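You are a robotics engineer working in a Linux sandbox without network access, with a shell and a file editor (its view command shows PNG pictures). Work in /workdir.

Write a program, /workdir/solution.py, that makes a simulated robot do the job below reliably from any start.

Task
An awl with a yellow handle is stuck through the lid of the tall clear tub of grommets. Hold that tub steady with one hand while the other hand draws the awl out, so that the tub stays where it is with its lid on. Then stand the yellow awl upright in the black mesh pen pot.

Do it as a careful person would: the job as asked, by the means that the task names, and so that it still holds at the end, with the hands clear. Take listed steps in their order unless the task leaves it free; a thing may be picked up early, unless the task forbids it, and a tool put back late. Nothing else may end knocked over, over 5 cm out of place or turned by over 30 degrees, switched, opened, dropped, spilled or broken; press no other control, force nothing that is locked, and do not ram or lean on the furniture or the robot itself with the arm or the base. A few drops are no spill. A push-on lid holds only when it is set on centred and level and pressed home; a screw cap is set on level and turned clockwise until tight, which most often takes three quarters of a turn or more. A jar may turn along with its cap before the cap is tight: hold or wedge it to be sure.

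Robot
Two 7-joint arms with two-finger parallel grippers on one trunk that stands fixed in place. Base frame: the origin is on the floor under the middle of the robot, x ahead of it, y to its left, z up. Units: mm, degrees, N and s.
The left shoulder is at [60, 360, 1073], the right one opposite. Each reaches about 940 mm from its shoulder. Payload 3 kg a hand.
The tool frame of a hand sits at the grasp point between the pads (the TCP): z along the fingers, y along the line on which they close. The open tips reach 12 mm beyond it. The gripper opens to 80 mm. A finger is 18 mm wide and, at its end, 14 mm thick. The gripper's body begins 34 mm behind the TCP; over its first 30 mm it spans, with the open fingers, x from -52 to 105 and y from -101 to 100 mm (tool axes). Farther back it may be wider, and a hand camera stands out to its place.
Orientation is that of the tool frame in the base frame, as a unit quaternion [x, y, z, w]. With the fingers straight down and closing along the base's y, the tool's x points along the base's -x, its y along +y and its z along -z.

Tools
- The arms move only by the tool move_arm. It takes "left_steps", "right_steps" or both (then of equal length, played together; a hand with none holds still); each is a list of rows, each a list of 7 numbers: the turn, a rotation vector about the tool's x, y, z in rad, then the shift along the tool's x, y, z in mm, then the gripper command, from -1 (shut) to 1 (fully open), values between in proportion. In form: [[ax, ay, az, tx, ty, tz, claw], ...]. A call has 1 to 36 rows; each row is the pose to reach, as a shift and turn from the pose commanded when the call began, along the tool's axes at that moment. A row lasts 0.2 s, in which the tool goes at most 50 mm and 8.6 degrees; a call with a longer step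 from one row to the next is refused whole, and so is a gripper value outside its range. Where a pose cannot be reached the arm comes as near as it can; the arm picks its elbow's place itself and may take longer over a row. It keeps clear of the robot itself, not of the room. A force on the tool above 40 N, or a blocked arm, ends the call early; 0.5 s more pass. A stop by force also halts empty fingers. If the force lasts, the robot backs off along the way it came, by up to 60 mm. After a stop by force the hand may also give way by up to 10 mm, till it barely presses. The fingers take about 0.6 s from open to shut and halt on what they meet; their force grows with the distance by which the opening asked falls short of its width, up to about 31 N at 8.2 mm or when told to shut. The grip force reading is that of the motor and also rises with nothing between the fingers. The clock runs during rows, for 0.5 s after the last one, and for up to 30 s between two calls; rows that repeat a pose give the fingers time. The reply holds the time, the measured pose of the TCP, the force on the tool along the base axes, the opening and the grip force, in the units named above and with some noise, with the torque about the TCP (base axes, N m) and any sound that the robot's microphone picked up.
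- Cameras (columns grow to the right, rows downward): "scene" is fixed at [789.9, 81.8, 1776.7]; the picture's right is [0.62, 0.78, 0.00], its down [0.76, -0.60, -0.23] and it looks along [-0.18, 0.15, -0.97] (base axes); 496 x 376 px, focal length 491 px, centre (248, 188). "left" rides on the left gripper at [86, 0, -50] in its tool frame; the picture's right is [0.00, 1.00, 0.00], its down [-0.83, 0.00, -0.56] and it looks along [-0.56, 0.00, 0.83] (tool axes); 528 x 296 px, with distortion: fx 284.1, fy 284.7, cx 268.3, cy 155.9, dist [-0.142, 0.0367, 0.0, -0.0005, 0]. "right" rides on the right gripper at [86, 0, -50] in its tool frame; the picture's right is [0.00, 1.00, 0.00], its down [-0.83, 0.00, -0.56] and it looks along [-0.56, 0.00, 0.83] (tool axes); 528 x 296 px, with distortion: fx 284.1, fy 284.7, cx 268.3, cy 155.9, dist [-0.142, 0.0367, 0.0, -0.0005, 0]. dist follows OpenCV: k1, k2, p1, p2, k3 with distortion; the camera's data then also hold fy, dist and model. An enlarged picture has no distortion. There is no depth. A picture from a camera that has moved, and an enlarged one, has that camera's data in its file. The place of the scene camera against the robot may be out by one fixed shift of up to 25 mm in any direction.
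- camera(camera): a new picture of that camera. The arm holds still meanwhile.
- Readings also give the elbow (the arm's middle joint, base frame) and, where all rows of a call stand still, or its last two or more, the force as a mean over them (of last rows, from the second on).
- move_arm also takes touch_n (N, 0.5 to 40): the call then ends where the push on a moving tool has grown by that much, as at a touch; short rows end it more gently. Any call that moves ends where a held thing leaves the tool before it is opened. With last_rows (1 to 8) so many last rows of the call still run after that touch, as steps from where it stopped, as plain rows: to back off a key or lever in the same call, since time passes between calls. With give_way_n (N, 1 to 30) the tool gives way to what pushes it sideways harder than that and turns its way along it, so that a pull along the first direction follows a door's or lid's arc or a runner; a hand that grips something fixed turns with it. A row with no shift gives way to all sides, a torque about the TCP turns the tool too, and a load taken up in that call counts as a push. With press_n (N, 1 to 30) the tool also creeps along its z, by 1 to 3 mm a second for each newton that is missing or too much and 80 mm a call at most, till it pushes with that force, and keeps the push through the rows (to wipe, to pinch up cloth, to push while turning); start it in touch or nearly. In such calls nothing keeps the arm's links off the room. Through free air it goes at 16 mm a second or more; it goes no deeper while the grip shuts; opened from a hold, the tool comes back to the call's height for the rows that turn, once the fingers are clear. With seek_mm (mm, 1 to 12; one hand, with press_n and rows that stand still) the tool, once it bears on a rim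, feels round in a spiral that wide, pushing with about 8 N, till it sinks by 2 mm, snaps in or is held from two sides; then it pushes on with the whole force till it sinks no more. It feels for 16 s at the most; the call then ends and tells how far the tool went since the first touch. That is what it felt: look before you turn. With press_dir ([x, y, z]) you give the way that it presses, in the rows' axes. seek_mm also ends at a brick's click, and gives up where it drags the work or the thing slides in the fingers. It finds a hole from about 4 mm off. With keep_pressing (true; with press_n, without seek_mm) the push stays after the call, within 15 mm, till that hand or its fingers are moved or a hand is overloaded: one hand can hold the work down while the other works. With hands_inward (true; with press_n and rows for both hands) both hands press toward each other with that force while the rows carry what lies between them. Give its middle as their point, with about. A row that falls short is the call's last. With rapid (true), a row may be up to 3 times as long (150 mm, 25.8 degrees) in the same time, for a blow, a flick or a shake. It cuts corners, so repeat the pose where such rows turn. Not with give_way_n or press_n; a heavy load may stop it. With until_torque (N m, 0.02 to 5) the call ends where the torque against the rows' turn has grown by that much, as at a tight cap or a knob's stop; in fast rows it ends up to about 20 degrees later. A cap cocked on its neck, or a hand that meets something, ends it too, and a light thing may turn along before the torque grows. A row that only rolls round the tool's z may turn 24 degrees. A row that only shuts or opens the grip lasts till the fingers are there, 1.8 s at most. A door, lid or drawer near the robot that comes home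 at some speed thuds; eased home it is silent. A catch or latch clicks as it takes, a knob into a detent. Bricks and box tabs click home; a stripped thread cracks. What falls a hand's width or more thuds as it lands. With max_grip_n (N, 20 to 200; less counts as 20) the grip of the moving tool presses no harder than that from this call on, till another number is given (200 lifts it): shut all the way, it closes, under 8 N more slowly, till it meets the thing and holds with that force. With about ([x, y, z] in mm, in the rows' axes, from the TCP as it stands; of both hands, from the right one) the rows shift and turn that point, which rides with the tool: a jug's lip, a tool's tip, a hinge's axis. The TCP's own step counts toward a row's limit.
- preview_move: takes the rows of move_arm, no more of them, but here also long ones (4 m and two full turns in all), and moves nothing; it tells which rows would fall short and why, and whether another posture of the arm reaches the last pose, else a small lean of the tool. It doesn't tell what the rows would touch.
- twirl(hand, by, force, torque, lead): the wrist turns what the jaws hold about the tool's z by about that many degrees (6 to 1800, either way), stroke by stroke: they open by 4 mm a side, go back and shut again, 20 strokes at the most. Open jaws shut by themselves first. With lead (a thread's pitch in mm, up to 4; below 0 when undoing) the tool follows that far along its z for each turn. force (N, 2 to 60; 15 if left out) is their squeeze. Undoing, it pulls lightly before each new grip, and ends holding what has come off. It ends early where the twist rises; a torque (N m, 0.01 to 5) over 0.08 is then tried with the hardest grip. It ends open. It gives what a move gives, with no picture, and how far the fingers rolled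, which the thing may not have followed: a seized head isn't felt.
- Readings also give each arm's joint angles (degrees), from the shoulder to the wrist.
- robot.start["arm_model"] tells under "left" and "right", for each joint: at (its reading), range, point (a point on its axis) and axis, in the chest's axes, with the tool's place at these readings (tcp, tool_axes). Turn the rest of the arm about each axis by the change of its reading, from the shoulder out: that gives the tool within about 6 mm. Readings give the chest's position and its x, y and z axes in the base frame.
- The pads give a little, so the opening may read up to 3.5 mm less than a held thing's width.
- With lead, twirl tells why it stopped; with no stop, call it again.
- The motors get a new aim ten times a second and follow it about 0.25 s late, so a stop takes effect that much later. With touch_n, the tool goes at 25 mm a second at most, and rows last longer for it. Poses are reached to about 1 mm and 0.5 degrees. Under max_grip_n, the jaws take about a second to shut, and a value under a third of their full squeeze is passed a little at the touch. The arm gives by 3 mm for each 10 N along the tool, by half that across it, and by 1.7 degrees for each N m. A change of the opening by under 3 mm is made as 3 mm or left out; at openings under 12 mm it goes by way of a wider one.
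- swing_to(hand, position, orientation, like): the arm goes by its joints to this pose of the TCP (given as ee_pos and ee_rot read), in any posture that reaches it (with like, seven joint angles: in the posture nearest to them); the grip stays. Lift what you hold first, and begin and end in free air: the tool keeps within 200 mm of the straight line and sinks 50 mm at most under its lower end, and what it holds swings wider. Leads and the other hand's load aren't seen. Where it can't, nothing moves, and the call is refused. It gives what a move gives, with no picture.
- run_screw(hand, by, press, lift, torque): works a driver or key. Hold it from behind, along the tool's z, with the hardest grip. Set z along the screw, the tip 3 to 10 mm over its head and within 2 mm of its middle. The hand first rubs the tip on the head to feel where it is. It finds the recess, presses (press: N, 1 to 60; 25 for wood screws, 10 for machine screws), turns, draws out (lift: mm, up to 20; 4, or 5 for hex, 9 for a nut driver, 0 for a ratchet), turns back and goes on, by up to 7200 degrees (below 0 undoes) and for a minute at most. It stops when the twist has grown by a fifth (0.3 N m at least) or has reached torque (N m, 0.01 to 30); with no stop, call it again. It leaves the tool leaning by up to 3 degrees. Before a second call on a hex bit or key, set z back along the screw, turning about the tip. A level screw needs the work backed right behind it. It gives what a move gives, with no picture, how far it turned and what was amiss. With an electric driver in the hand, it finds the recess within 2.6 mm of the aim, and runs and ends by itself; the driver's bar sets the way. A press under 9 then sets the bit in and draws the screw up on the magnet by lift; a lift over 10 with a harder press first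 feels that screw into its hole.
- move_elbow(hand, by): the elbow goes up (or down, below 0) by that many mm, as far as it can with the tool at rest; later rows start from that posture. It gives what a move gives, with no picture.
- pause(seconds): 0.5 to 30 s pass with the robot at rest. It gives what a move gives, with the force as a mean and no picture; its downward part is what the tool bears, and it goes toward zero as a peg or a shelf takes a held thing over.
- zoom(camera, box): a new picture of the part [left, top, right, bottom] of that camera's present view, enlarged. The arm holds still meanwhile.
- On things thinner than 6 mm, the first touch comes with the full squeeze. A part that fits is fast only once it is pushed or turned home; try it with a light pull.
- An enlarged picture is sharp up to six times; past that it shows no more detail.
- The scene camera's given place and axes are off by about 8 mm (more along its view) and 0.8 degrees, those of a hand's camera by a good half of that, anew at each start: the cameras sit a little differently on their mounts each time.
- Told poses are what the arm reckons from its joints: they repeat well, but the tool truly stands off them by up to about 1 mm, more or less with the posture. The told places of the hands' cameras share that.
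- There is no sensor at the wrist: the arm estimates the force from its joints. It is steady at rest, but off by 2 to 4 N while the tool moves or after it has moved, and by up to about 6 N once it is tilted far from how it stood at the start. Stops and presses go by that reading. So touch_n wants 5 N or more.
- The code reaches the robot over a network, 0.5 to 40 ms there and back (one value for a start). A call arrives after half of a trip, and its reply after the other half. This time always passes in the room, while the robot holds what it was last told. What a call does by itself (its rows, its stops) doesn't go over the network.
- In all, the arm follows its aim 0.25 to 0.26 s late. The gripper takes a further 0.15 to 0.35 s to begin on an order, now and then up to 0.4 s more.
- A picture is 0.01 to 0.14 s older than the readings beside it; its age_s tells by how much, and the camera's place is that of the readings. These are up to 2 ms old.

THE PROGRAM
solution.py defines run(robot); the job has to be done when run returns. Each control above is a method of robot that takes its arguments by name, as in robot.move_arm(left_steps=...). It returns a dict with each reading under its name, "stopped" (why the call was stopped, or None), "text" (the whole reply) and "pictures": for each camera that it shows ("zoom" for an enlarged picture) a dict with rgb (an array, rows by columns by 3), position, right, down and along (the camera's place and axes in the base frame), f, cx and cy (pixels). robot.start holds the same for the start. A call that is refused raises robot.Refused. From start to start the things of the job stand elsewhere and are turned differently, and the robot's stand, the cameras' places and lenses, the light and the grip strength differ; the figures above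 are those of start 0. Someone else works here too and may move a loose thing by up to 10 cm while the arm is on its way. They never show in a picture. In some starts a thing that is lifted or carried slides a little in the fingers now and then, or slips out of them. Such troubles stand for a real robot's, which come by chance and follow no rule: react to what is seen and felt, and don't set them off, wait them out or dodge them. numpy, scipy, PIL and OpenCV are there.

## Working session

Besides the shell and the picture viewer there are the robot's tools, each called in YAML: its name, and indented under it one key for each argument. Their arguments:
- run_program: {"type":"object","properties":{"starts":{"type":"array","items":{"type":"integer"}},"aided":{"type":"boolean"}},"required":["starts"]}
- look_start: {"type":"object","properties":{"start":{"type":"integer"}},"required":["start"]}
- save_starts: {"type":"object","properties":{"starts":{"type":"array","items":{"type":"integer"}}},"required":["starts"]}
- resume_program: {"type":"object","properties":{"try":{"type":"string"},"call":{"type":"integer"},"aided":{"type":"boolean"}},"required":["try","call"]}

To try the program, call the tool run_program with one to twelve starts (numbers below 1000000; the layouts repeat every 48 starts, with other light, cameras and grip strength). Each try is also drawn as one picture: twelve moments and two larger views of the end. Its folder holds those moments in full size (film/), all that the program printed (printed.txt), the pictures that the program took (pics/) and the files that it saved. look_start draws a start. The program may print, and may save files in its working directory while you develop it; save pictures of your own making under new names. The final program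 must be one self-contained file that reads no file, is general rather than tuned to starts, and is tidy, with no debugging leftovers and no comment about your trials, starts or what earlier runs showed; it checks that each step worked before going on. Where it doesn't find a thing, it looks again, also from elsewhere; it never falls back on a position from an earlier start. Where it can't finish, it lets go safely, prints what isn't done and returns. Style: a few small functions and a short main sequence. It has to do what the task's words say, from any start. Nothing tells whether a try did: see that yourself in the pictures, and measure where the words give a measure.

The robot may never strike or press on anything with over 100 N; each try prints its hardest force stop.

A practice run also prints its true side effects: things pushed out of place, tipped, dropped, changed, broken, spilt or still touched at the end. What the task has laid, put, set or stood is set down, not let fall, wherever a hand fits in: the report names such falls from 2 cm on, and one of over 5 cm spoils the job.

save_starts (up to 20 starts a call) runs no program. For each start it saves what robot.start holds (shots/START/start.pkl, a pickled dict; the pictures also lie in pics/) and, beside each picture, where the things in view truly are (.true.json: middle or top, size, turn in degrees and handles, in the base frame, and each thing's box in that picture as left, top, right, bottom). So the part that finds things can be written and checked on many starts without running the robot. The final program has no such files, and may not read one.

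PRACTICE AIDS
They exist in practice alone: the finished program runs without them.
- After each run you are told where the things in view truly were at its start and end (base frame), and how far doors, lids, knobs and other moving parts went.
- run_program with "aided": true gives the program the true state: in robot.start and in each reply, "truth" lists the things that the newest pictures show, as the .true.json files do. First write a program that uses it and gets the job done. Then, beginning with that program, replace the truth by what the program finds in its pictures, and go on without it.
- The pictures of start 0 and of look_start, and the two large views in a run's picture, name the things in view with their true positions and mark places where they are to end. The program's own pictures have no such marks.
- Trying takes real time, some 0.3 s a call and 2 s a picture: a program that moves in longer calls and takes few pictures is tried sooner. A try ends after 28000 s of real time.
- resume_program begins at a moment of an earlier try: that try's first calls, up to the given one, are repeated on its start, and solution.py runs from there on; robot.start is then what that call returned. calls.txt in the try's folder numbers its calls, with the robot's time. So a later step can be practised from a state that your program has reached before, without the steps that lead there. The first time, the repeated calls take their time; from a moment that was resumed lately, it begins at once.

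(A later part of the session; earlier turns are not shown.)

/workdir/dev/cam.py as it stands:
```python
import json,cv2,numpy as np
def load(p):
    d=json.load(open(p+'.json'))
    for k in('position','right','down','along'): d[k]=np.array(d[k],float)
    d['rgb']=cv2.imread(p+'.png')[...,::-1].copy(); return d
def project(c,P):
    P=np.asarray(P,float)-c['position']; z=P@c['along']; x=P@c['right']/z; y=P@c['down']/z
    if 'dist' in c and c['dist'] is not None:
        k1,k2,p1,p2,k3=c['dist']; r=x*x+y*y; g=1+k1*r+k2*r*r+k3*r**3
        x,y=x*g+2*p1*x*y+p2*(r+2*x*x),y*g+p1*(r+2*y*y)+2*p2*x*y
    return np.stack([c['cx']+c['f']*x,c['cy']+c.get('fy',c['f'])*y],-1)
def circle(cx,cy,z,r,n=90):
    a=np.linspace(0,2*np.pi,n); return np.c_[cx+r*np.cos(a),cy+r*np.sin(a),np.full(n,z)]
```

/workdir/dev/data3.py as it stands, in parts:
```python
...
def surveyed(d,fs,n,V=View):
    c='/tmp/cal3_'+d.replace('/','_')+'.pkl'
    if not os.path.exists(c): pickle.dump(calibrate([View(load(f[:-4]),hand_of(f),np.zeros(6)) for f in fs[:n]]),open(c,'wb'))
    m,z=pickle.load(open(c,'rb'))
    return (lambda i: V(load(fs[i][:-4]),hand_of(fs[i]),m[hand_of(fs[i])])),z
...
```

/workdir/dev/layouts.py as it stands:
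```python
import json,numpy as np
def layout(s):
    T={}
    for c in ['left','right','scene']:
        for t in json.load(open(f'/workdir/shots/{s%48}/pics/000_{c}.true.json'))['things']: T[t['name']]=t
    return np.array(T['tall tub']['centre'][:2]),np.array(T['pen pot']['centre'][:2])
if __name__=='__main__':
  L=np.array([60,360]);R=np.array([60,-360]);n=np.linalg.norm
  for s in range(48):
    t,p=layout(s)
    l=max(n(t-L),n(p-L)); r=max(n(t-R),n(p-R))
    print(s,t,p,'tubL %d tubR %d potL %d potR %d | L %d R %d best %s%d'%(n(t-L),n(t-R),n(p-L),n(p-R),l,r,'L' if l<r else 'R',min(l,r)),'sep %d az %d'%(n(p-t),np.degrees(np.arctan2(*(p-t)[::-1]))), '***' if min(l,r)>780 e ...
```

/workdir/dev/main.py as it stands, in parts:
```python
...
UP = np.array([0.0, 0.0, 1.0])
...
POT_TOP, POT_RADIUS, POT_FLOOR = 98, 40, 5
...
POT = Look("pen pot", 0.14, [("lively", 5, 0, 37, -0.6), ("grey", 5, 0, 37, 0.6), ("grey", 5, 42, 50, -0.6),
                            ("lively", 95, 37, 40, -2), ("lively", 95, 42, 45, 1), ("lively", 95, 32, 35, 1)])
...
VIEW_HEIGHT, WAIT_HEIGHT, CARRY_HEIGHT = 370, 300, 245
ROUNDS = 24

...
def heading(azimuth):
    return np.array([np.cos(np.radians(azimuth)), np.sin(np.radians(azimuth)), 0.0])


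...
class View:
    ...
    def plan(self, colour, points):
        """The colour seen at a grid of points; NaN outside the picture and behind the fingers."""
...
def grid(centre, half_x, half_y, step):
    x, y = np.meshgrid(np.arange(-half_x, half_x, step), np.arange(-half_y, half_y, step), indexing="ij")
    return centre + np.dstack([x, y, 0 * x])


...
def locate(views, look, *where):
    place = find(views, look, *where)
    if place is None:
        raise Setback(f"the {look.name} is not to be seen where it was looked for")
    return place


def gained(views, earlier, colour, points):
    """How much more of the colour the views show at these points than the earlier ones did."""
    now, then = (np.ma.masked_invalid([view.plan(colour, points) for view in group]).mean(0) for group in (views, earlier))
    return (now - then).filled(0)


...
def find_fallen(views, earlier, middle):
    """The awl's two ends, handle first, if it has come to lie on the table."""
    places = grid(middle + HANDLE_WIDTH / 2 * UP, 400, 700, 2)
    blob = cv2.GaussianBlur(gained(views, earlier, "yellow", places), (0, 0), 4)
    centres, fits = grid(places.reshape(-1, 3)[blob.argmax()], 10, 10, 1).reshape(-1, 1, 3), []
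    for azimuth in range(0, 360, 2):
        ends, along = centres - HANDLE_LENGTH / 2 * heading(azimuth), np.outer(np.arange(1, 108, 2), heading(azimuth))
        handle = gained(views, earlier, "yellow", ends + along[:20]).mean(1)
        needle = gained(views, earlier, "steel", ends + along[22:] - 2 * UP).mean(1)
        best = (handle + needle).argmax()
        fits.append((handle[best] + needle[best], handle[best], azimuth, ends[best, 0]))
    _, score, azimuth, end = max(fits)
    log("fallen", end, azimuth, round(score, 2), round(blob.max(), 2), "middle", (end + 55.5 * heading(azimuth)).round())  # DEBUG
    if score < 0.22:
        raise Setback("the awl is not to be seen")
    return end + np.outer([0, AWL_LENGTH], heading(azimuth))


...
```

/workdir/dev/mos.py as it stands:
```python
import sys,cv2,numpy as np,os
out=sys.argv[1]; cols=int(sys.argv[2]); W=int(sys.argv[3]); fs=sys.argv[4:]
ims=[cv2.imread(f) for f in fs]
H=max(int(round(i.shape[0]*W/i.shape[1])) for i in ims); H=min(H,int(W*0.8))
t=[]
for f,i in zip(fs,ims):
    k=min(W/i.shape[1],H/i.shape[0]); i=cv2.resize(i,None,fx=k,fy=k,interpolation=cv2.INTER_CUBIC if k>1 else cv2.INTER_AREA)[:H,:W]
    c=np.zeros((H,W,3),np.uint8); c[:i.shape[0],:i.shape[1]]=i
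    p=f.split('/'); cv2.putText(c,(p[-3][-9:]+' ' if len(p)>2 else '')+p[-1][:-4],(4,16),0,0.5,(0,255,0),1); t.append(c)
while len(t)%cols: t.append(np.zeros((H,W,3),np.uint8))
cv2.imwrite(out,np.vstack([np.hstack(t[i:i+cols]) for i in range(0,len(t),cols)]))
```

run_program:
  starts: [223,224,225,226,227,228,229,230,231,232,233,234]

```text
start 223: the program ran to its end; ended at 176 s after 74 calls; force stops 0; side effects: none; picture: runs/046_start223/film.png
truly, at the start (base frame, mm): tall tub middle [648.0, -150.0, 812.0], turned -90.0 degrees; grommet awl middle [647.0, -150.0, 819.0], turned -70.0 degrees; pen pot middle [556.0, 235.0, 809.0], turned 87.0 degrees; tall tub lid middle [648.0, -150.0, 863.0], turned -90.0 degrees
truly, at the end (base frame, mm): tall tub middle [649.0, -151.0, 812.0], turned -87.0 degrees; grommet awl middle [556.0, 212.0, 819.0], turned -31.0 degrees; pen pot middle [556.0, 235.0, 809.0], turned 87.0 degrees
truly, parts that move: tool case lid turns from 0 (shut) to 105 (open) degrees: -0 at the start, -0 to -0 on the way, -0 at the end
Done: the awl stands in the pen pot.

start 224: the program ran to its end; ended at 2378 s after 1130 calls; force stops 0; side effects: none; picture: runs/046_start224/film.png
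truly, at the start (base frame, mm): tall tub middle [600.0, -38.0, 812.0], turned -90.0 degrees; grommet awl middle [599.0, -38.0, 819.0], turned -70.0 degrees; pen pot middle [651.0, 384.0, 809.0], turned -37.0 degrees; tall tub lid middle [600.0, -38.0, 863.0], turned -90.0 degrees
truly, at the end (base frame, mm): tall tub middle [599.0, -37.0, 812.0], turned -92.0 degrees; grommet awl middle [644.0, 400.0, 815.0], turned 134.0 degrees; pen pot middle [651.0, 384.0, 809.0], turned -37.0 degrees
truly, parts that move: tool case lid turns from 0 (shut) to 105 (open) degrees: -0 at the start, -0 to -0 on the way, -0 at the end
Looking again, because the awl is not in the fingers.
Looking again, because the awl is not to be seen.
Looking again, because the awl is not to be seen.
Not done: the awl is not seen to stand in the pen pot.

start 225: the program ran to its end; ended at 176 s after 73 calls; force stops 0; side effects: none; picture: runs/046_start225/film.png
truly, at the start (base frame, mm): tall tub middle [785.0, -150.0, 812.0], turned -90.0 degrees; grommet awl middle [784.0, -150.0, 819.0], turned -70.0 degrees; pen pot middle [775.0, 359.0, 809.0], turned 123.0 degrees; tall tub lid middle [785.0, -150.0, 863.0], turned -90.0 degrees
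truly, at the end (base frame, mm): tall tub middle [786.0, -149.0, 812.0], turned -91.0 degrees; grommet awl middle [777.0, 339.0, 818.0], turned -81.0 degrees; pen pot middle [775.0, 359.0, 809.0], turned 123.0 degrees
truly, parts that move: tool case lid turns from 0 (shut) to 105 (open) degrees: -0 at the start, -0 to -0 on the way, -0 at the end
Done: the awl stands in the pen pot.

start 226: the program ran to its end; ended at 325 s after 135 calls; force stops 0; side effects: none; picture: runs/046_start226/film.png
truly, at the start (base frame, mm): tall tub middle [650.0, -40.0, 812.0], turned -90.0 degrees; grommet awl middle [649.0, -40.0, 819.0], turned -70.0 degrees; pen pot middle [568.0, 152.0, 809.0], turned -30.0 degrees; tall tub lid middle [650.0, -40.0, 863.0], turned -90.0 degrees
truly, at the end (base frame, mm): tall tub middle [654.0, -37.0, 812.0], turned -100.0 degrees; grommet awl middle [582.0, 174.0, 819.0], turned -90.0 degrees; pen pot middle [568.0, 152.0, 809.0], turned -30.0 degrees
truly, parts that move: tool case lid turns from 0 (shut) to 105 (open) degrees: -0 at the start, -0 to -0 on the way, -0 at the end
Looking again, because the awl has slipped.
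Done: the awl stands in the pen pot.

start 227: the program ran to its end; ended at 233 s after 98 calls; force stops 0; side effects: none; picture: runs/046_start227/film.png
truly, at the start (base frame, mm): tall tub middle [563.0, -100.0, 812.0], turned -90.0 degrees; grommet awl middle [562.0, -100.0, 819.0], turned -70.0 degrees; pen pot middle [460.0, 136.0, 809.0], turned 174.0 degrees; tall tub lid middle [563.0, -100.0, 863.0], turned -90.0 degrees
truly, at the end (base frame, mm): tall tub middle [560.0, -102.0, 812.0], turned -97.0 degrees; grommet awl middle [436.0, 124.0, 819.0], turned -75.0 degrees; pen pot middle [457.0, 135.0, 809.0], turned 176.0 degrees
truly, parts that move: tool case lid turns from 0 (shut) to 105 (open) degrees: -0 at the start, -0 to -0 on the way, -0 at the end
Looking again, because the awl is not in the fingers.
Done: the awl stands in the pen pot.

start 228: the program ran to its end; ended at 183 s after 74 calls; force stops 0; side effects: none; picture: runs/046_start228/film.png
truly, at the start (base frame, mm): tall tub middle [650.0, -57.0, 812.0], turned -90.0 degrees; grommet awl middle [649.0, -57.0, 819.0], turned -70.0 degrees; pen pot middle [497.0, 35.0, 809.0], turned -148.0 degrees; tall tub lid middle [650.0, -57.0, 863.0], turned -90.0 degrees
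truly, at the end (base frame, mm): tall tub middle [651.0, -56.0, 812.0], turned -92.0 degrees; grommet awl middle [487.0, 18.0, 818.0], turned -104.0 degrees; pen pot middle [497.0, 35.0, 809.0], turned -148.0 degrees
truly, parts that move: tool case lid turns from 0 (shut) to 105 (open) degrees: -0 at the start, -0 to -0 on the way, -0 at the end
Done: the awl stands in the pen pot.

start 229: the program ran to its end; ended at 173 s after 72 calls; force stops 0; side effects: none; picture: runs/046_start229/film.png
truly, at the start (base frame, mm): tall tub middle [601.0, -100.0, 812.0], turned -90.0 degrees; grommet awl middle [600.0, -100.0, 819.0], turned -70.0 degrees; pen pot middle [620.0, 279.0, 809.0], turned 171.0 degrees; tall tub lid middle [601.0, -100.0, 863.0], turned -90.0 degrees
truly, at the end (base frame, mm): tall tub middle [601.0, -103.0, 812.0], turned -91.0 degrees; grommet awl middle [614.0, 255.0, 819.0], turned -58.0 degrees; pen pot middle [620.0, 279.0, 809.0], turned 171.0 degrees
truly, parts that move: tool case lid turns from 0 (shut) to 105 (open) degrees: -0 at the start, -0 to -0 on the way, -0 at the end
Done: the awl stands in the pen pot.

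start 230: the program ran to its end; ended at 182 s after 75 calls; force stops 0; side effects: none; picture: runs/046_start230/film.png
truly, at the start (base frame, mm): tall tub middle [700.0, -128.0, 812.0], turned -90.0 degrees; grommet awl middle [699.0, -128.0, 819.0], turned -70.0 degrees; pen pot middle [693.0, 159.0, 809.0], turned 168.0 degrees; tall tub lid middle [700.0, -128.0, 863.0], turned -90.0 degrees
truly, at the end (base frame, mm): tall tub middle [703.0, -129.0, 812.0], turned -93.0 degrees; grommet awl middle [699.0, 132.0, 819.0], turned -104.0 degrees; pen pot middle [698.0, 156.0, 809.0], turned 159.0 degrees
Done: the awl stands in the pen pot.

start 231: the program ran to its end; ended at 178 s after 74 calls; force stops 0; side effects: none; picture: runs/046_start231/film.png
truly, at the start (base frame, mm): tall tub middle [681.0, -200.0, 812.0], turned -90.0 degrees; grommet awl middle [680.0, -200.0, 819.0], turned -70.0 degrees; pen pot middle [593.0, 321.0, 809.0], turned 38.0 degrees; tall tub lid middle [681.0, -200.0, 863.0], turned -90.0 degrees
truly, at the end (base frame, mm): tall tub middle [681.0, -202.0, 812.0], turned -88.0 degrees; grommet awl middle [583.0, 302.0, 818.0], turned -90.0 degrees; pen pot middle [593.0, 321.0, 809.0], turned 38.0 degrees
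Done: the awl stands in the pen pot.

start 232: the program ran to its end; ended at 191 s after 75 calls; force stops 0; side effects: none; picture: runs/046_start232/film.png
truly, at the start (base frame, mm): tall tub middle [600.0, -108.0, 812.0], turned -90.0 degrees; grommet awl middle [599.0, -108.0, 819.0], turned -70.0 degrees; pen pot middle [674.0, 231.0, 809.0], turned -137.0 degrees; tall tub lid middle [600.0, -108.0, 863.0], turned -90.0 degrees
truly, at the end (base frame, mm): tall tub middle [599.0, -105.0, 812.0], turned -84.0 degrees; grommet awl middle [673.0, 215.0, 817.0], turned 1.0 degrees; pen pot middle [674.0, 231.0, 809.0], turned -137.0 degrees
truly, parts that move: tool case lid turns from 0 (shut) to 105 (open) degrees: -0 at the start, -0 to -0 on the way, -0 at the end
Done: the awl stands in the pen pot.

start 233: the program ran to its end; ended at 171 s after 72 calls; force stops 0; side effects: none; picture: runs/046_start233/film.png
truly, at the start (base frame, mm): tall tub middle [691.0, -200.0, 812.0], turned -90.0 degrees; grommet awl middle [690.0, -200.0, 819.0], turned -70.0 degrees; pen pot middle [588.0, 240.0, 809.0], turned -105.0 degrees; tall tub lid middle [691.0, -200.0, 863.0], turned -90.0 degrees
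truly, at the end (base frame, mm): tall tub middle [691.0, -202.0, 812.0], turned -89.0 degrees; grommet awl middle [590.0, 217.0, 819.0], turned -59.0 degrees; pen pot middle [588.0, 240.0, 809.0], turned -104.0 degrees
Done: the awl stands in the pen pot.

start 234: the program ran to its end; ended at 180 s after 74 calls; force stops 0; side effects: none; picture: runs/046_start234/film.png
truly, at the start (base frame, mm): tall tub middle [600.0, -53.0, 812.0], turned -90.0 degrees; grommet awl middle [599.0, -53.0, 819.0], turned -70.0 degrees; pen pot middle [584.0, 340.0, 809.0], turned 119.0 degrees; tall tub lid middle [600.0, -53.0, 863.0], turned -90.0 degrees
truly, at the end (base frame, mm): tall tub middle [602.0, -51.0, 812.0], turned -95.0 degrees; grommet awl middle [583.0, 319.0, 818.0], turned -59.0 degrees; pen pot middle [584.0, 340.0, 809.0], turned 119.0 degrees
truly, parts that move: tool case lid turns from 0 (shut) to 105 (open) degrees: -0 at the start, -0 to -0 on the way, -0 at the end
Done: the awl stands in the pen pot.
```

```bash
cd /workdir; sed -n 55,80p runs/046_start224/calls.txt | cut -c1-170; ls runs/046_start224/pics/*.png | sed -n 19,26p; python dev/mos.py /tmp/o.png 2 600 $(ls runs/046_start224/pics/*.png | sed -n 20,23p)
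```

```text
55 143.7 s move_arm
56 143.7 s camera
57 144.9 s move_arm
58 147.0 s swing_to
59 147.7 s swing_to
60 150.9 s swing_to
61 150.9 s camera
62 155.4 s swing_to
63 155.4 s camera
64 158.0 s swing_to
65 158.8 s swing_to
66 162.0 s swing_to
67 162.0 s camera
68 164.3 s swing_to
69 164.3 s camera
70 166.5 s swing_to
71 166.6 s camera
72 168.7 s swing_to
73 168.8 s camera
74 170.6 s swing_to
75 170.6 s camera
76 172.4 s swing_to
77 172.4 s camera
78 173.8 s swing_to
79 173.9 s camera
80 175.3 s swing_to
runs/046_start224/pics/051_left.png
runs/046_start224/pics/071_left.png
runs/046_start224/pics/076_left.png
runs/046_start224/pics/079_left.png
runs/046_start224/pics/083_left.png
runs/046_start224/pics/086_right.png
runs/046_start224/pics/088_left.png
runs/046_start224/pics/090_right.png
```

View /tmp/o.png

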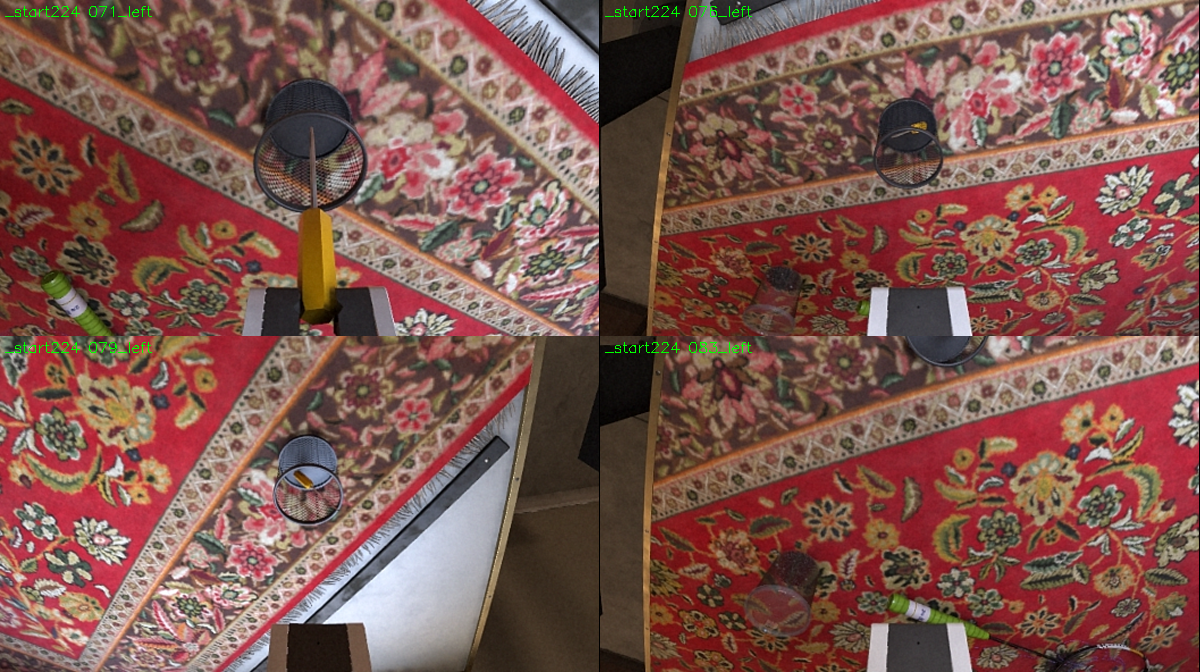

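```bash
cd /workdir; cp solution.py dev/solution_v9.py; sed 's/^ROUNDS = 24/ROUNDS = 12/' dev/main.py > solution.py; sort runs/046_start224/printed.txt | uniq -c
```

```text
      1 Looking again, because the awl is not in the fingers.
      2 Looking again, because the awl is not to be seen.
      1 Not done: the awl is not seen to stand in the pen pot.
```

run_program:
  starts: [236,237,238,239,240,241,242,243,244,245,246,247]

```text
start 236: the program ran to its end; ended at 526 s after 247 calls; force stops 0; side effects: none; picture: runs/047_start236/film.png
truly, at the start (base frame, mm): tall tub middle [600.0, 30.0, 812.0], turned -90.0 degrees; grommet awl middle [599.0, 30.0, 819.0], turned -70.0 degrees; pen pot middle [594.0, 484.0, 809.0], turned 88.0 degrees; tall tub lid middle [600.0, 30.0, 863.0], turned -90.0 degrees
truly, at the end (base frame, mm): tall tub middle [601.0, 31.0, 812.0], turned -91.0 degrees; grommet awl middle [582.0, 466.0, 818.0], turned 115.0 degrees; pen pot middle [594.0, 484.0, 809.0], turned 88.0 degrees
truly, parts that move: tool case lid turns from 0 (shut) to 105 (open) degrees: -0 at the start, -0 to -0 on the way, -0 at the end
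Looking again, because the awl is not in the fingers.
Looking again, because the awl is not in the fingers.
Looking again, because the awl has slipped.
Looking again, because the awl is not in the fingers.
Done: the awl stands in the pen pot.

start 237: the program ran to its end; ended at 180 s after 73 calls; force stops 0; side effects: none; picture: runs/047_start237/film.png
truly, at the start (base frame, mm): tall tub middle [700.0, -30.0, 812.0], turned -90.0 degrees; grommet awl middle [699.0, -30.0, 819.0], turned -70.0 degrees; pen pot middle [615.0, 211.0, 809.0], turned 44.0 degrees; tall tub lid middle [700.0, -30.0, 863.0], turned -90.0 degrees
truly, at the end (base frame, mm): tall tub middle [701.0, -28.0, 812.0], turned -93.0 degrees; grommet awl middle [617.0, 189.0, 818.0], turned -119.0 degrees; pen pot middle [615.0, 211.0, 809.0], turned 44.0 degrees
Done: the awl stands in the pen pot.

start 238: the program ran to its end; ended at 182 s after 75 calls; force stops 0; side effects: none; picture: runs/047_start238/film.png
truly, at the start (base frame, mm): tall tub middle [650.0, -103.0, 812.0], turned -90.0 degrees; grommet awl middle [649.0, -103.0, 819.0], turned -70.0 degrees; pen pot middle [728.0, 411.0, 809.0], turned -34.0 degrees; tall tub lid middle [650.0, -103.0, 863.0], turned -90.0 degrees
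truly, at the end (base frame, mm): tall tub middle [650.0, -102.0, 812.0], turned -92.0 degrees; grommet awl middle [744.0, 400.0, 818.0], turned 1.0 degrees; pen pot middle [728.0, 411.0, 809.0], turned -34.0 degrees
truly, parts that move: tool case lid turns from 0 (shut) to 105 (open) degrees: -0 at the start, -0 to -0 on the way, -0 at the end
Done: the awl stands in the pen pot.

start 239: the program ran to its end; ended at 173 s after 73 calls; force stops 0; side effects: none; picture: runs/047_start239/film.png
truly, at the start (base frame, mm): tall tub middle [501.0, -200.0, 812.0], turned -90.0 degrees; grommet awl middle [500.0, -200.0, 819.0], turned -70.0 degrees; pen pot middle [526.0, 90.0, 809.0], turned -173.0 degrees; tall tub lid middle [501.0, -200.0, 863.0], turned -90.0 degrees
truly, at the end (base frame, mm): tall tub middle [502.0, -197.0, 812.0], turned -93.0 degrees; grommet awl middle [520.0, 71.0, 818.0], turned -74.0 degrees; pen pot middle [526.0, 90.0, 809.0], turned -173.0 degrees
Done: the awl stands in the pen pot.

start 240: the program ran to its end; ended at 173 s after 72 calls; force stops 0; side effects: none; picture: runs/047_start240/film.png
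truly, at the start (base frame, mm): tall tub middle [650.0, 28.0, 812.0], turned -90.0 degrees; grommet awl middle [649.0, 28.0, 819.0], turned -70.0 degrees; pen pot middle [829.0, 380.0, 809.0], turned -151.0 degrees; tall tub lid middle [650.0, 28.0, 863.0], turned -90.0 degrees
truly, at the end (base frame, mm): tall tub middle [653.0, 30.0, 812.0], turned -92.0 degrees; grommet awl middle [809.0, 392.0, 819.0], turned 2.0 degrees; pen pot middle [829.0, 380.0, 809.0], turned -151.0 degrees
truly, parts that move: tool case lid turns from 0 (shut) to 105 (open) degrees: -0 at the start, -0 to -0 on the way, -0 at the end
Done: the awl stands in the pen pot.

start 241: the program ran to its end; ended at 172 s after 72 calls; force stops 0; side effects: none; picture: runs/047_start241/film.png
truly, at the start (base frame, mm): tall tub middle [694.0, -200.0, 812.0], turned -90.0 degrees; grommet awl middle [693.0, -200.0, 819.0], turned -70.0 degrees; pen pot middle [570.0, 78.0, 809.0], turned -112.0 degrees; tall tub lid middle [694.0, -200.0, 863.0], turned -90.0 degrees
truly, at the end (base frame, mm): tall tub middle [694.0, -202.0, 812.0], turned -91.0 degrees; grommet awl middle [559.0, 96.0, 818.0], turned -27.0 degrees; pen pot middle [570.0, 78.0, 809.0], turned -112.0 degrees
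Done: the awl stands in the pen pot.

start 242: the program ran to its end; ended at 178 s after 73 calls; force stops 0; side effects: none; picture: runs/047_start242/film.png
truly, at the start (base frame, mm): tall tub middle [650.0, -386.0, 812.0], turned -90.0 degrees; grommet awl middle [648.0, -386.0, 819.0], turned -70.0 degrees; pen pot middle [481.0, -137.0, 809.0], turned 1.0 degrees; tall tub lid middle [650.0, -386.0, 863.0], turned -90.0 degrees
truly, at the end (base frame, mm): tall tub middle [652.0, -389.0, 812.0], turned -87.0 degrees; grommet awl middle [492.0, -155.0, 818.0], turned -29.0 degrees; pen pot middle [481.0, -137.0, 809.0], turned 1.0 degrees; tall tub lid middle [652.0, -389.0, 863.0], turned -87.0 degrees
truly, parts that move: tool case lid turns from 0 (shut) to 105 (open) degrees: -0 at the start, -0 to -0 on the way, -0 at the end
Done: the awl stands in the pen pot.

start 243: the program ran to its end; ended at 172 s after 71 calls; force stops 0; side effects: none; picture: runs/047_start243/film.png
truly, at the start (base frame, mm): tall tub middle [497.0, -100.0, 812.0], turned -90.0 degrees; grommet awl middle [496.0, -100.0, 819.0], turned -70.0 degrees; pen pot middle [652.0, 155.0, 809.0], turned 120.0 degrees; tall tub lid middle [497.0, -100.0, 863.0], turned -90.0 degrees
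truly, at the end (base frame, mm): tall tub middle [498.0, -99.0, 812.0], turned -94.0 degrees; grommet awl middle [668.0, 141.0, 818.0], turned -14.0 degrees; pen pot middle [652.0, 155.0, 809.0], turned 120.0 degrees
truly, parts that move: tool case lid turns from 0 (shut) to 105 (open) degrees: -0 at the start, -0 to -0 on the way, -0 at the end
Done: the awl stands in the pen pot.

start 244: the program ran to its end; ended at 175 s after 72 calls; force stops 0; side effects: none; picture: runs/047_start244/film.png
truly, at the start (base frame, mm): tall tub middle [600.0, 31.0, 812.0], turned -90.0 degrees; grommet awl middle [599.0, 31.0, 819.0], turned -70.0 degrees; pen pot middle [577.0, 228.0, 809.0], turned 32.0 degrees; tall tub lid middle [600.0, 31.0, 863.0], turned -90.0 degrees
truly, at the end (base frame, mm): tall tub middle [602.0, 33.0, 812.0], turned -93.0 degrees; grommet awl middle [578.0, 208.0, 818.0], turned -61.0 degrees; pen pot middle [577.0, 228.0, 809.0], turned 32.0 degrees
truly, parts that move: tool case lid turns from 0 (shut) to 105 (open) degrees: -0 at the start, -0 to -0 on the way, -0 at the end
Done: the awl stands in the pen pot.

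start 245: the program ran to its end; ended at 188 s after 75 calls; force stops 0; side effects: none; picture: runs/047_start245/film.png
truly, at the start (base frame, mm): tall tub middle [600.0, -35.0, 812.0], turned -90.0 degrees; grommet awl middle [599.0, -35.0, 819.0], turned -70.0 degrees; pen pot middle [451.0, 42.0, 809.0], turned -31.0 degrees; tall tub lid middle [600.0, -35.0, 863.0], turned -90.0 degrees
truly, at the end (base frame, mm): tall tub middle [601.0, -33.0, 812.0], turned -94.0 degrees; grommet awl middle [451.0, 22.0, 818.0], turned -123.0 degrees; pen pot middle [451.0, 42.0, 809.0], turned -31.0 degrees
truly, parts that move: tool case lid turns from 0 (shut) to 105 (open) degrees: -0 at the start, -0 to -0 on the way, -0 at the end
Done: the awl stands in the pen pot.

start 246: the program ran to its end; ended at 171 s after 72 calls; force stops 0; side effects: none; picture: runs/047_start246/film.png
truly, at the start (base frame, mm): tall tub middle [650.0, -263.0, 812.0], turned -90.0 degrees; grommet awl middle [649.0, -263.0, 819.0], turned -70.0 degrees; pen pot middle [486.0, -176.0, 809.0], turned -108.0 degrees; tall tub lid middle [650.0, -263.0, 863.0], turned -90.0 degrees
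truly, at the end (base frame, mm): tall tub middle [651.0, -265.0, 812.0], turned -92.0 degrees; grommet awl middle [480.0, -156.0, 818.0], turned -44.0 degrees; pen pot middle [486.0, -176.0, 809.0], turned -108.0 degrees
truly, parts that move: tool case lid turns from 0 (shut) to 105 (open) degrees: -0 at the start, -0 to -0 on the way, -0 at the end
Done: the awl stands in the pen pot.

start 247: the program ran to its end; ended at 182 s after 74 calls; force stops 0; side effects: none; picture: runs/047_start247/film.png
truly, at the start (base frame, mm): tall tub middle [667.0, -200.0, 812.0], turned -90.0 degrees; grommet awl middle [666.0, -200.0, 819.0], turned -70.0 degrees; pen pot middle [777.0, 66.0, 809.0], turned -109.0 degrees; tall tub lid middle [667.0, -200.0, 863.0], turned -90.0 degrees
truly, at the end (base frame, mm): tall tub middle [667.0, -202.0, 812.0], turned -89.0 degrees; grommet awl middle [759.0, 51.0, 819.0], turned -105.0 degrees; pen pot middle [777.0, 66.0, 809.0], turned -109.0 degrees
Done: the awl stands in the pen pot.
```

```bash
cd /workdir; cat runs/046_start224/printed.txt; awk '{print $4}' runs/046_start224/calls.txt | sed -n '58,260p' | sed 's/move_arm/M/; s/swing_to/s/; s/camera/c/' | tr -d '\n'; echo; wc -l runs/046_start224/calls.txt; ls runs/046_start224 | head; ls runs/046_start224/pics | wc -l
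```

```text
Looking again, because the awl is not in the fingers.
Looking again, because the awl is not to be seen.
Looking again, because the awl is not to be seen.
Not done: the awl is not seen to stand in the pen pot.
ssscscssscscscscscscscscscscscscsssMsMMMMMMMMMMMssscscssscscscscscscscscscscscscsssMsMMMMMMMMMMMssscscssscscscscscscscscscscscscsssMsMMMMMMMMMMMssscscssscscscscscscscscscscscscsssMsMMMMMMMMMMMssscscssscs
1130 runs/046_start224/calls.txt
calls.txt
film
film.png
pics
printed.txt
solution.py
684
```

View /workdir/runs/046_start224/film.png

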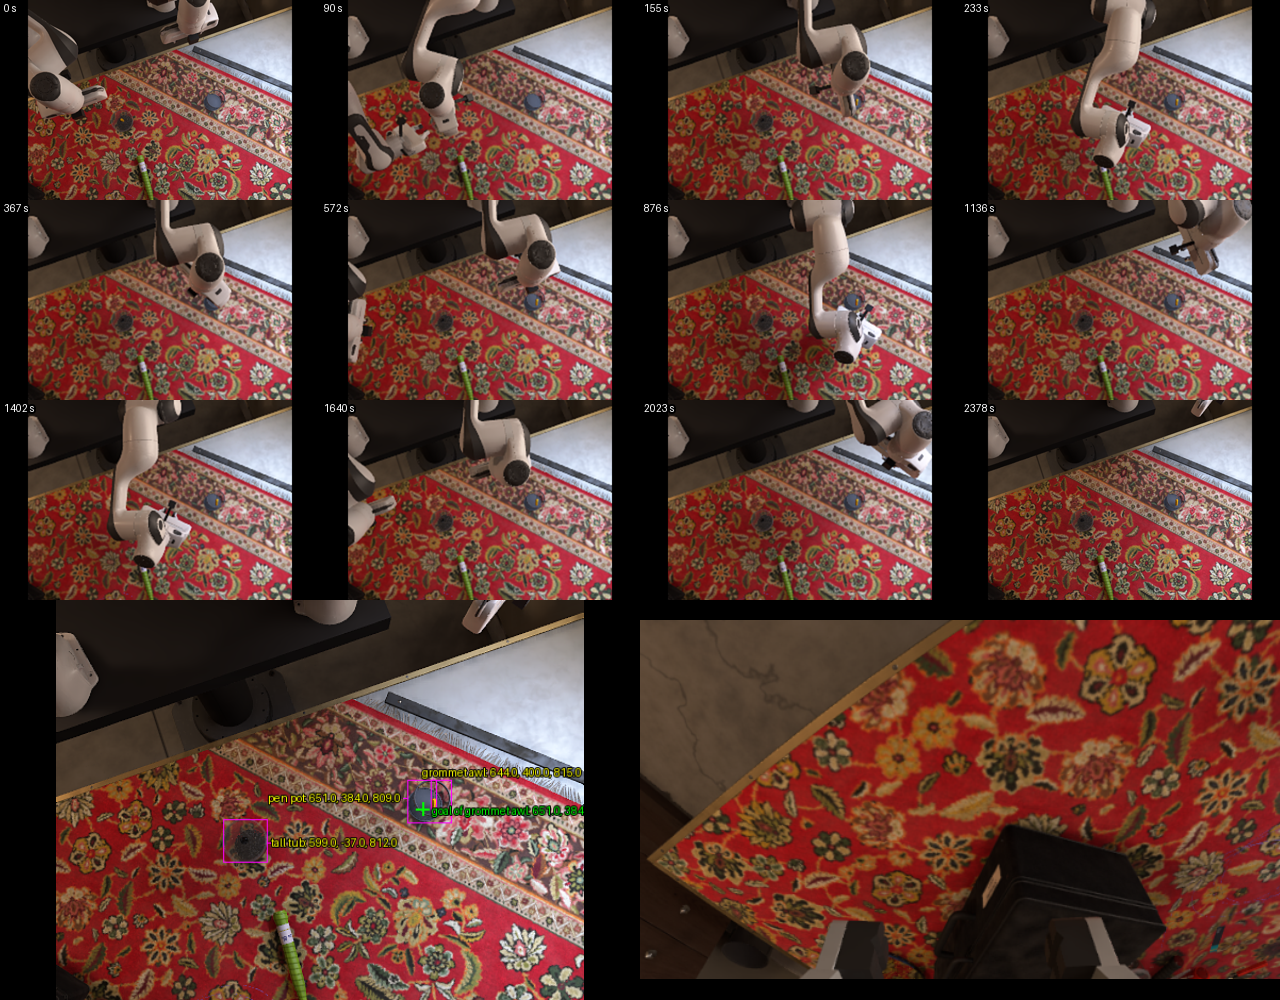

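```bash
cd /workdir; grep -h "^fallen" runs/04[0-7]*/log.txt | sed 's/.*\] [0-9]* \([0-9.]*\) .*middle.*/\1/' | sort -n | tr '\n' ' '; echo; cd /tmp; cat > /workdir/dev/t38.py <<'EOF'
import sys,time; sys.path.insert(0,'/workdir/dev')
from data3 import *
from cam import project
d='/workdir/runs/046_start224'; fs=sorted(glob.glob(d+'/pics/*.png'))[3:]; get,z=surveyed(d,fs,12); first=[get(i) for i in range(12)]
def upturned(views,earlier,pot,w):
    feet, fits = grid(pot + (POT_FLOOR + 2) * UP, 32, 32, 2).reshape(-1, 1, 3), []
    for azimuth in range(0, 360, 4):
        along = pot + POT_TOP * UP + (POT_RADIUS - 3) * heading(azimuth) - feet
        along /= np.linalg.norm(along, axis=2, keepdims=True)
        points = feet + along * np.arange(1, 108, 2)[:, None]
        handle = gained(views, earlier, "yellow", points[:, :20]).mean(1)
        needle = w*gained(views, earlier, "steel", points[:, 22:]).mean(1)
        best = (handle + needle).argmax()
        fits.append((handle[best] + needle[best], handle[best], azimuth, feet[best,0]+np.outer([0,111],along[best,0])))
    return max(fits,key=lambda f:f[0])
T=[]
for k in (17,31,45):
    views=[get(k),get(k+1)]; pot=locate(views,POT,np.array([651,384,z]),12)
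    for w in (0,1):
        t=time.time(); s,h,a,awl=upturned(views,first,pot,w); print(k,w,round(s,2),round(h,2),a,pot,awl.mean(0).round(1),(awl-pot).round().tolist(),'lean',round(np.degrees(np.arccos((awl[1,2]-awl[0,2])/111))),'t%.1f'%(time.time()-t))
    if k==17:
      for v in views:
        c=dict(v.picture); c['position']=v.position; c['right'],c['down'],c['along']=v.axes.T
        im=cv2.resize(c['rgb'][...,::-1],None,fx=5,fy=5,interpolation=cv2.INTER_CUBIC)
        for p in np.linspace(*awl,5): cv2.circle(im,tuple(np.int32(project(c,p)*5)),2,(0,255,0),-1)
        u=np.int32(project(c,pot+50*UP)*5); T.append(im[u[1]-230:u[1]+230,u[0]-230:u[0]+230])
cv2.imwrite('/tmp/o.png',np.hstack(T))
EOF
python /workdir/dev/t38.py
```

```text
0.03 0.03 0.04 0.04 0.05 0.05 0.1 0.1 0.1 0.11 0.11 0.11 0.15 0.16 0.16 0.16 0.16 0.17 0.31 0.31 0.31 0.33 0.33 0.34 0.34 0.34 0.35 0.35 0.39 0.39 0.4 0.41 0.41 0.41 0.43 0.44 0.45 0.45 0.45 0.45 0.46 0.46 0.47 0.47 0.47 0.48 0.48 0.48 0.48 0.49 0.49 0.49 0.51 0.51 0.52 0.52 0.52 0.53 0.54 0.54 0.54 0.55 0.55 0.57 0.61 0.61 0.65 0.66 
17 0 0.55 0.55 144 [651.         381.5        761.63373075] [644.3 400.6 817.2] [[20.0, 16.0, 7.0], [-33.0, 22.0, 104.0]] lean 29 t4.7
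17 1 0.62 0.54 128 [651.         381.5        761.63373075] [646.6 403.8 818.7] [[18.0, 14.0, 7.0], [-27.0, 31.0, 107.0]] lean 26 t4.8
31 0 0.65 0.65 196 [651.         382.5        761.63373075] [642.1 388.3 814.4] [[18.0, 22.0, 7.0], [-36.0, -10.0, 98.0]] lean 34 t4.7
31 1 0.77 0.64 200 [651.         382.5        761.63373075] [642.6 387.1 814.2] [[18.0, 22.0, 7.0], [-35.0, -13.0, 98.0]] lean 35 t5.0
45 0 0.69 0.69 140 [651.         380.5        761.63373075] [645.1 399.7 817.4] [[20.0, 14.0, 7.0], [-32.0, 24.0, 105.0]] lean 28 t5.0
45 1 0.81 0.68 300 [651.         380.5        761.63373075] [664.3 379.4 814.3] [[8.0, 30.0, 7.0], [19.0, -32.0, 98.0]] lean 35 t4.5
```

View /tmp/o.png

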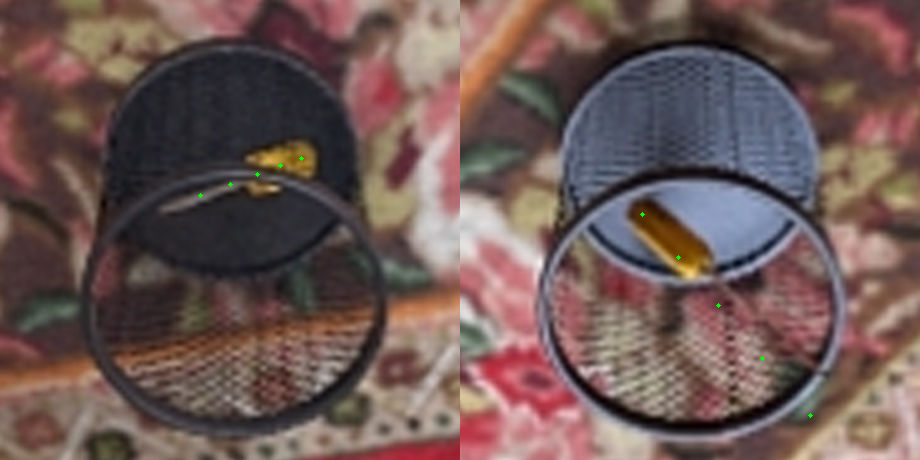

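```bash
cd /tmp; python - <<'EOF'
s=open('/workdir/dev/t38.py').read(); s=s[:s.index('T=[]')]
s+='''
main.log=lambda *a: print('  ',*a)
for k in (19,33,47,61,75):
    views=[get(i) for i in range(k,k+12)]; main.log=lambda *a: None; pot=locate(views,POT,np.array([651,384,z]),12)
    sees=[v for v in views if np.isfinite(v.plan('yellow',pot+np.outer([5,50,98],UP)[None])).all()]
    for name,vs in (('survey',sees),('all',sees+[get(k-2),get(k-1)])):
      for w in (0,1):
        t=time.time(); s,h,a,awl=upturned(vs,first,pot,w); print(k,name,len(vs),w,round(s,2),round(h,2),a,awl.mean(0).round(1),(awl-pot).round().tolist(),'t%.1f'%(time.time()-t))
    main.log=lambda *a: print('  ',*a)
    try: find_fallen(views,first,np.array([600.,0,z]))
    except Setback: pass
'''
open('/workdir/dev/t39.py','w').write(s)
EOF
python /workdir/dev/t39.py
```

```text
19 survey 5 0 0.53 0.53 140 [644.6 401.2 817.4] [[20.0, 14.0, 7.0], [-32.0, 24.0, 105.0]] t5.3
19 survey 5 1 0.55 0.5 128 [646.1 404.3 818.7] [[18.0, 14.0, 7.0], [-27.0, 31.0, 107.0]] t5.5
19 all 7 0 0.53 0.53 140 [644.6 401.2 817.4] [[20.0, 14.0, 7.0], [-32.0, 24.0, 105.0]] t6.6
19 all 7 1 0.56 0.48 120 [647.2 405.2 819.5] [[16.0, 12.0, 7.0], [-23.0, 34.0, 109.0]] t4.3
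   fallen [646.41924855 414.18385807 767.13373075] 326 0.22 0.16 middle [692. 383. 767.]
33 survey 4 0 0.52 0.52 148 [642.6 399.5 817.3] [[18.0, 14.0, 7.0], [-35.0, 20.0, 104.0]] t4.8
33 survey 4 1 0.56 0.48 120 [647.7 405.7 819.5] [[16.0, 12.0, 7.0], [-23.0, 34.0, 109.0]] t4.6
33 all 6 0 0.52 0.52 172 [640.6 392.9 816. ] [[18.0, 16.0, 7.0], [-39.0, 5.0, 102.0]] t5.4
33 all 6 1 0.58 0.51 180 [640.7 391.2 815.5] [[18.0, 18.0, 7.0], [-39.0, -1.0, 101.0]] t6.1
   fallen [643.67949192 411.         767.13373075] 330 0.2 0.16 middle [692. 383. 767.]
47 survey 3 0 0.53 0.53 172 [640.6 392.9 816. ] [[18.0, 16.0, 7.0], [-39.0, 5.0, 102.0]] t5.1
47 survey 3 1 0.58 0.47 196 [641.9 387.2 814.6] [[18.0, 20.0, 7.0], [-36.0, -11.0, 99.0]] t5.2
47 all 5 0 0.56 0.56 144 [644.4 399.7 817.1] [[20.0, 12.0, 7.0], [-33.0, 22.0, 104.0]] t5.9
47 all 5 1 0.6 0.48 200 [642.6 387.1 814.2] [[18.0, 22.0, 7.0], [-35.0, -13.0, 98.0]] t5.4
   fallen [652.02411907 405.76742294 767.13373075] 334 0.25 0.18 middle [702. 381. 767.]
61 survey 3 0 0.51 0.51 148 [644.5 398.5 816.4] [[22.0, 12.0, 7.0], [-34.0, 20.0, 102.0]] t4.8
61 survey 3 1 0.53 0.4 184 [640.5 391.  815.1] [[18.0, 20.0, 7.0], [-38.0, -3.0, 100.0]] t4.9
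61 all 5 0 0.5 0.5 148 [643.3 399.5 816.9] [[20.0, 14.0, 7.0], [-34.0, 20.0, 104.0]] t5.5
61 all 5 1 0.55 0.5 128 [646.1 403.9 818.5] [[18.0, 12.0, 7.0], [-27.0, 31.0, 107.0]] t5.5
   fallen [638.34104814 412.38943126 767.13373075] 332 0.23 0.16 middle [687. 386. 767.]
75 survey 4 0 0.59 0.59 172 [640.6 392.9 816. ] [[18.0, 16.0, 7.0], [-39.0, 5.0, 102.0]] t4.8
75 survey 4 1 0.69 0.59 180 [640.7 391.2 815.5] [[18.0, 18.0, 7.0], [-39.0, -1.0, 101.0]] t4.6
75 all 6 0 0.54 0.54 148 [643.8 399.5 816.9] [[20.0, 14.0, 7.0], [-34.0, 20.0, 104.0]] t5.8
75 all 6 1 0.61 0.53 180 [640.7 391.2 815.5] [[18.0, 18.0, 7.0], [-39.0, -1.0, 101.0]] t6.0
   fallen [642.03903808 414.59838528 767.13373075] 328 0.22 0.19 middle [689. 385. 767.]
```

```bash
cd /tmp; python - <<'EOF'
s=open('/workdir/dev/t38.py').read(); s=s[:s.index('def upturned')]
s+='''
def upturned(views,earlier,pot,r):
    feet, fits = grid(pot + (POT_FLOOR + 2) * UP, 32, 32, 2).reshape(-1, 1, 3), []
    spread = np.array([r*heading(a) for a in range(0,1440,72)])
    for azimuth in range(0, 360, 4):
        along = pot + POT_TOP * UP + (POT_RADIUS - 3) * heading(azimuth) - feet
        along /= np.linalg.norm(along, axis=2, keepdims=True)
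        points = feet + along * np.arange(1, 40, 2)[:, None]
        handle = gained(views, earlier, "yellow", points+spread).mean(1)
        best = handle.argmax()
        fits.append((handle[best], azimuth, feet[best,0]+np.outer([0,111],along[best,0])))
    return max(fits,key=lambda f:f[0])
for k in (19,33,47,61,75,89):
    views=[get(i) for i in range(k-2,k+12)]; pot=locate(views,POT,np.array([651,384,z]),12)
    sees=[v for v in views if np.isfinite(v.plan('yellow',pot+np.outer([5,50,98],UP)[None])).all()]
    for name,vs in (('two',views[:2]),('survey',sees[2:]),('all',sees)):
      row=[]
      for r in (3,4.5,6):
        s,a,awl=upturned(vs,first,pot,r); p=awl[0]+(awl[1]-awl[0])*(z+72-awl[0,2])/(awl[1,2]-awl[0,2]); row.append('%.2f %3d (%d,%d)'%(s,a,*p[:2]))
      print(k,name,len(vs),' | '.join(row),flush=True)
'''
open('/workdir/dev/t40.py','w').write(s)
EOF
python /workdir/dev/t40.py
```

```text
19 two 2 0.46 132 (637,405) | 0.38 132 (637,405) | 0.30 144 (634,400)
19 survey 5 0.44 148 (633,400) | 0.37 144 (634,401) | 0.29 120 (641,408)
19 all 7 0.44 148 (633,400) | 0.37 132 (637,405) | 0.29 116 (643,409)
33 two 2 0.53 156 (631,397) | 0.45 156 (631,397) | 0.35 152 (632,398)
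33 survey 3 0.47 132 (637,405) | 0.40 124 (640,407) | 0.33 112 (645,409)
33 all 5 0.46 152 (632,398) | 0.39 136 (636,404) | 0.30 128 (639,406)
47 two 2 0.64 284 (659,364) | 0.55 288 (660,365) | 0.44 284 (658,364)
47 survey 3 0.47 152 (632,398) | 0.39 148 (633,400) | 0.30 140 (634,402)
47 all 5 0.50 152 (632,398) | 0.42 148 (633,400) | 0.32 144 (633,401)
61 two 2 0.46 144 (634,402) | 0.37 128 (639,406) | 0.30 152 (633,398)
61 survey 3 0.44 136 (637,403) | 0.37 128 (639,406) | 0.30 120 (641,408)
61 all 5 0.44 136 (637,403) | 0.37 128 (639,406) | 0.29 120 (641,408)
75 two 2 0.45 136 (636,404) | 0.37 140 (635,402) | 0.29 108 (646,410)
75 survey 4 0.51 152 (632,398) | 0.43 152 (632,398) | 0.33 140 (635,402)
75 all 6 0.48 152 (632,398) | 0.41 144 (634,400) | 0.32 140 (635,402)
89 two 2 0.45 136 (636,404) | 0.37 136 (637,403) | 0.29 128 (639,405)
89 survey 4 0.52 152 (632,398) | 0.44 152 (632,398) | 0.33 124 (640,407)
89 all 6 0.49 152 (632,398) | 0.41 144 (634,401) | 0.31 128 (639,406)
```

```bash
cd /workdir; sed -i 's/    if score < 0.22:/    if score < 0.27:/' dev/main.py; grep -n "score < 0.27" dev/main.py; cp dev/main.py solution.py
```

```text
212:    if score < 0.27:
```

run_program:
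  starts: [230,232]
  aided: true

```text
start 230: the program ran to its end; ended at 179 s after 82 calls; force stops 0; side effects: none; picture: runs/048_start230/film.png
truly, at the start (base frame, mm): tall tub middle [700.0, -128.0, 812.0], turned -90.0 degrees; grommet awl middle [699.0, -128.0, 819.0], turned -70.0 degrees; pen pot middle [693.0, 159.0, 809.0], turned 168.0 degrees; tall tub lid middle [700.0, -128.0, 863.0], turned -90.0 degrees
truly, at the end (base frame, mm): tall tub middle [702.0, -128.0, 812.0], turned -91.0 degrees; grommet awl middle [698.0, 136.0, 819.0], turned -105.0 degrees; pen pot middle [693.0, 158.0, 809.0], turned 167.0 degrees
Done: the awl stands in the pen pot.

start 232: the program ran to its end; ended at 599 s after 313 calls; force stops 0; side effects: none; picture: runs/048_start232/film.png
truly, at the start (base frame, mm): tall tub middle [600.0, -108.0, 812.0], turned -90.0 degrees; grommet awl middle [599.0, -108.0, 819.0], turned -70.0 degrees; pen pot middle [674.0, 231.0, 809.0], turned -137.0 degrees; tall tub lid middle [600.0, -108.0, 863.0], turned -90.0 degrees
truly, at the end (base frame, mm): tall tub middle [599.0, -106.0, 812.0], turned -84.0 degrees; grommet awl middle [676.0, 208.0, 819.0], turned 28.0 degrees; pen pot middle [674.0, 231.0, 809.0], turned -137.0 degrees
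truly, parts that move: tool case lid turns from 0 (shut) to 105 (open) degrees: -0 at the start, -0 to -0 on the way, -0 at the end
Looking again, because the awl is not in the fingers.
Looking again, because the awl is not in the fingers.
Looking again, because the awl is not in the fingers.
Looking again, because the awl is not in the fingers.
Looking again, because the awl is not in the fingers.
Done: the awl stands in the pen pot.
```

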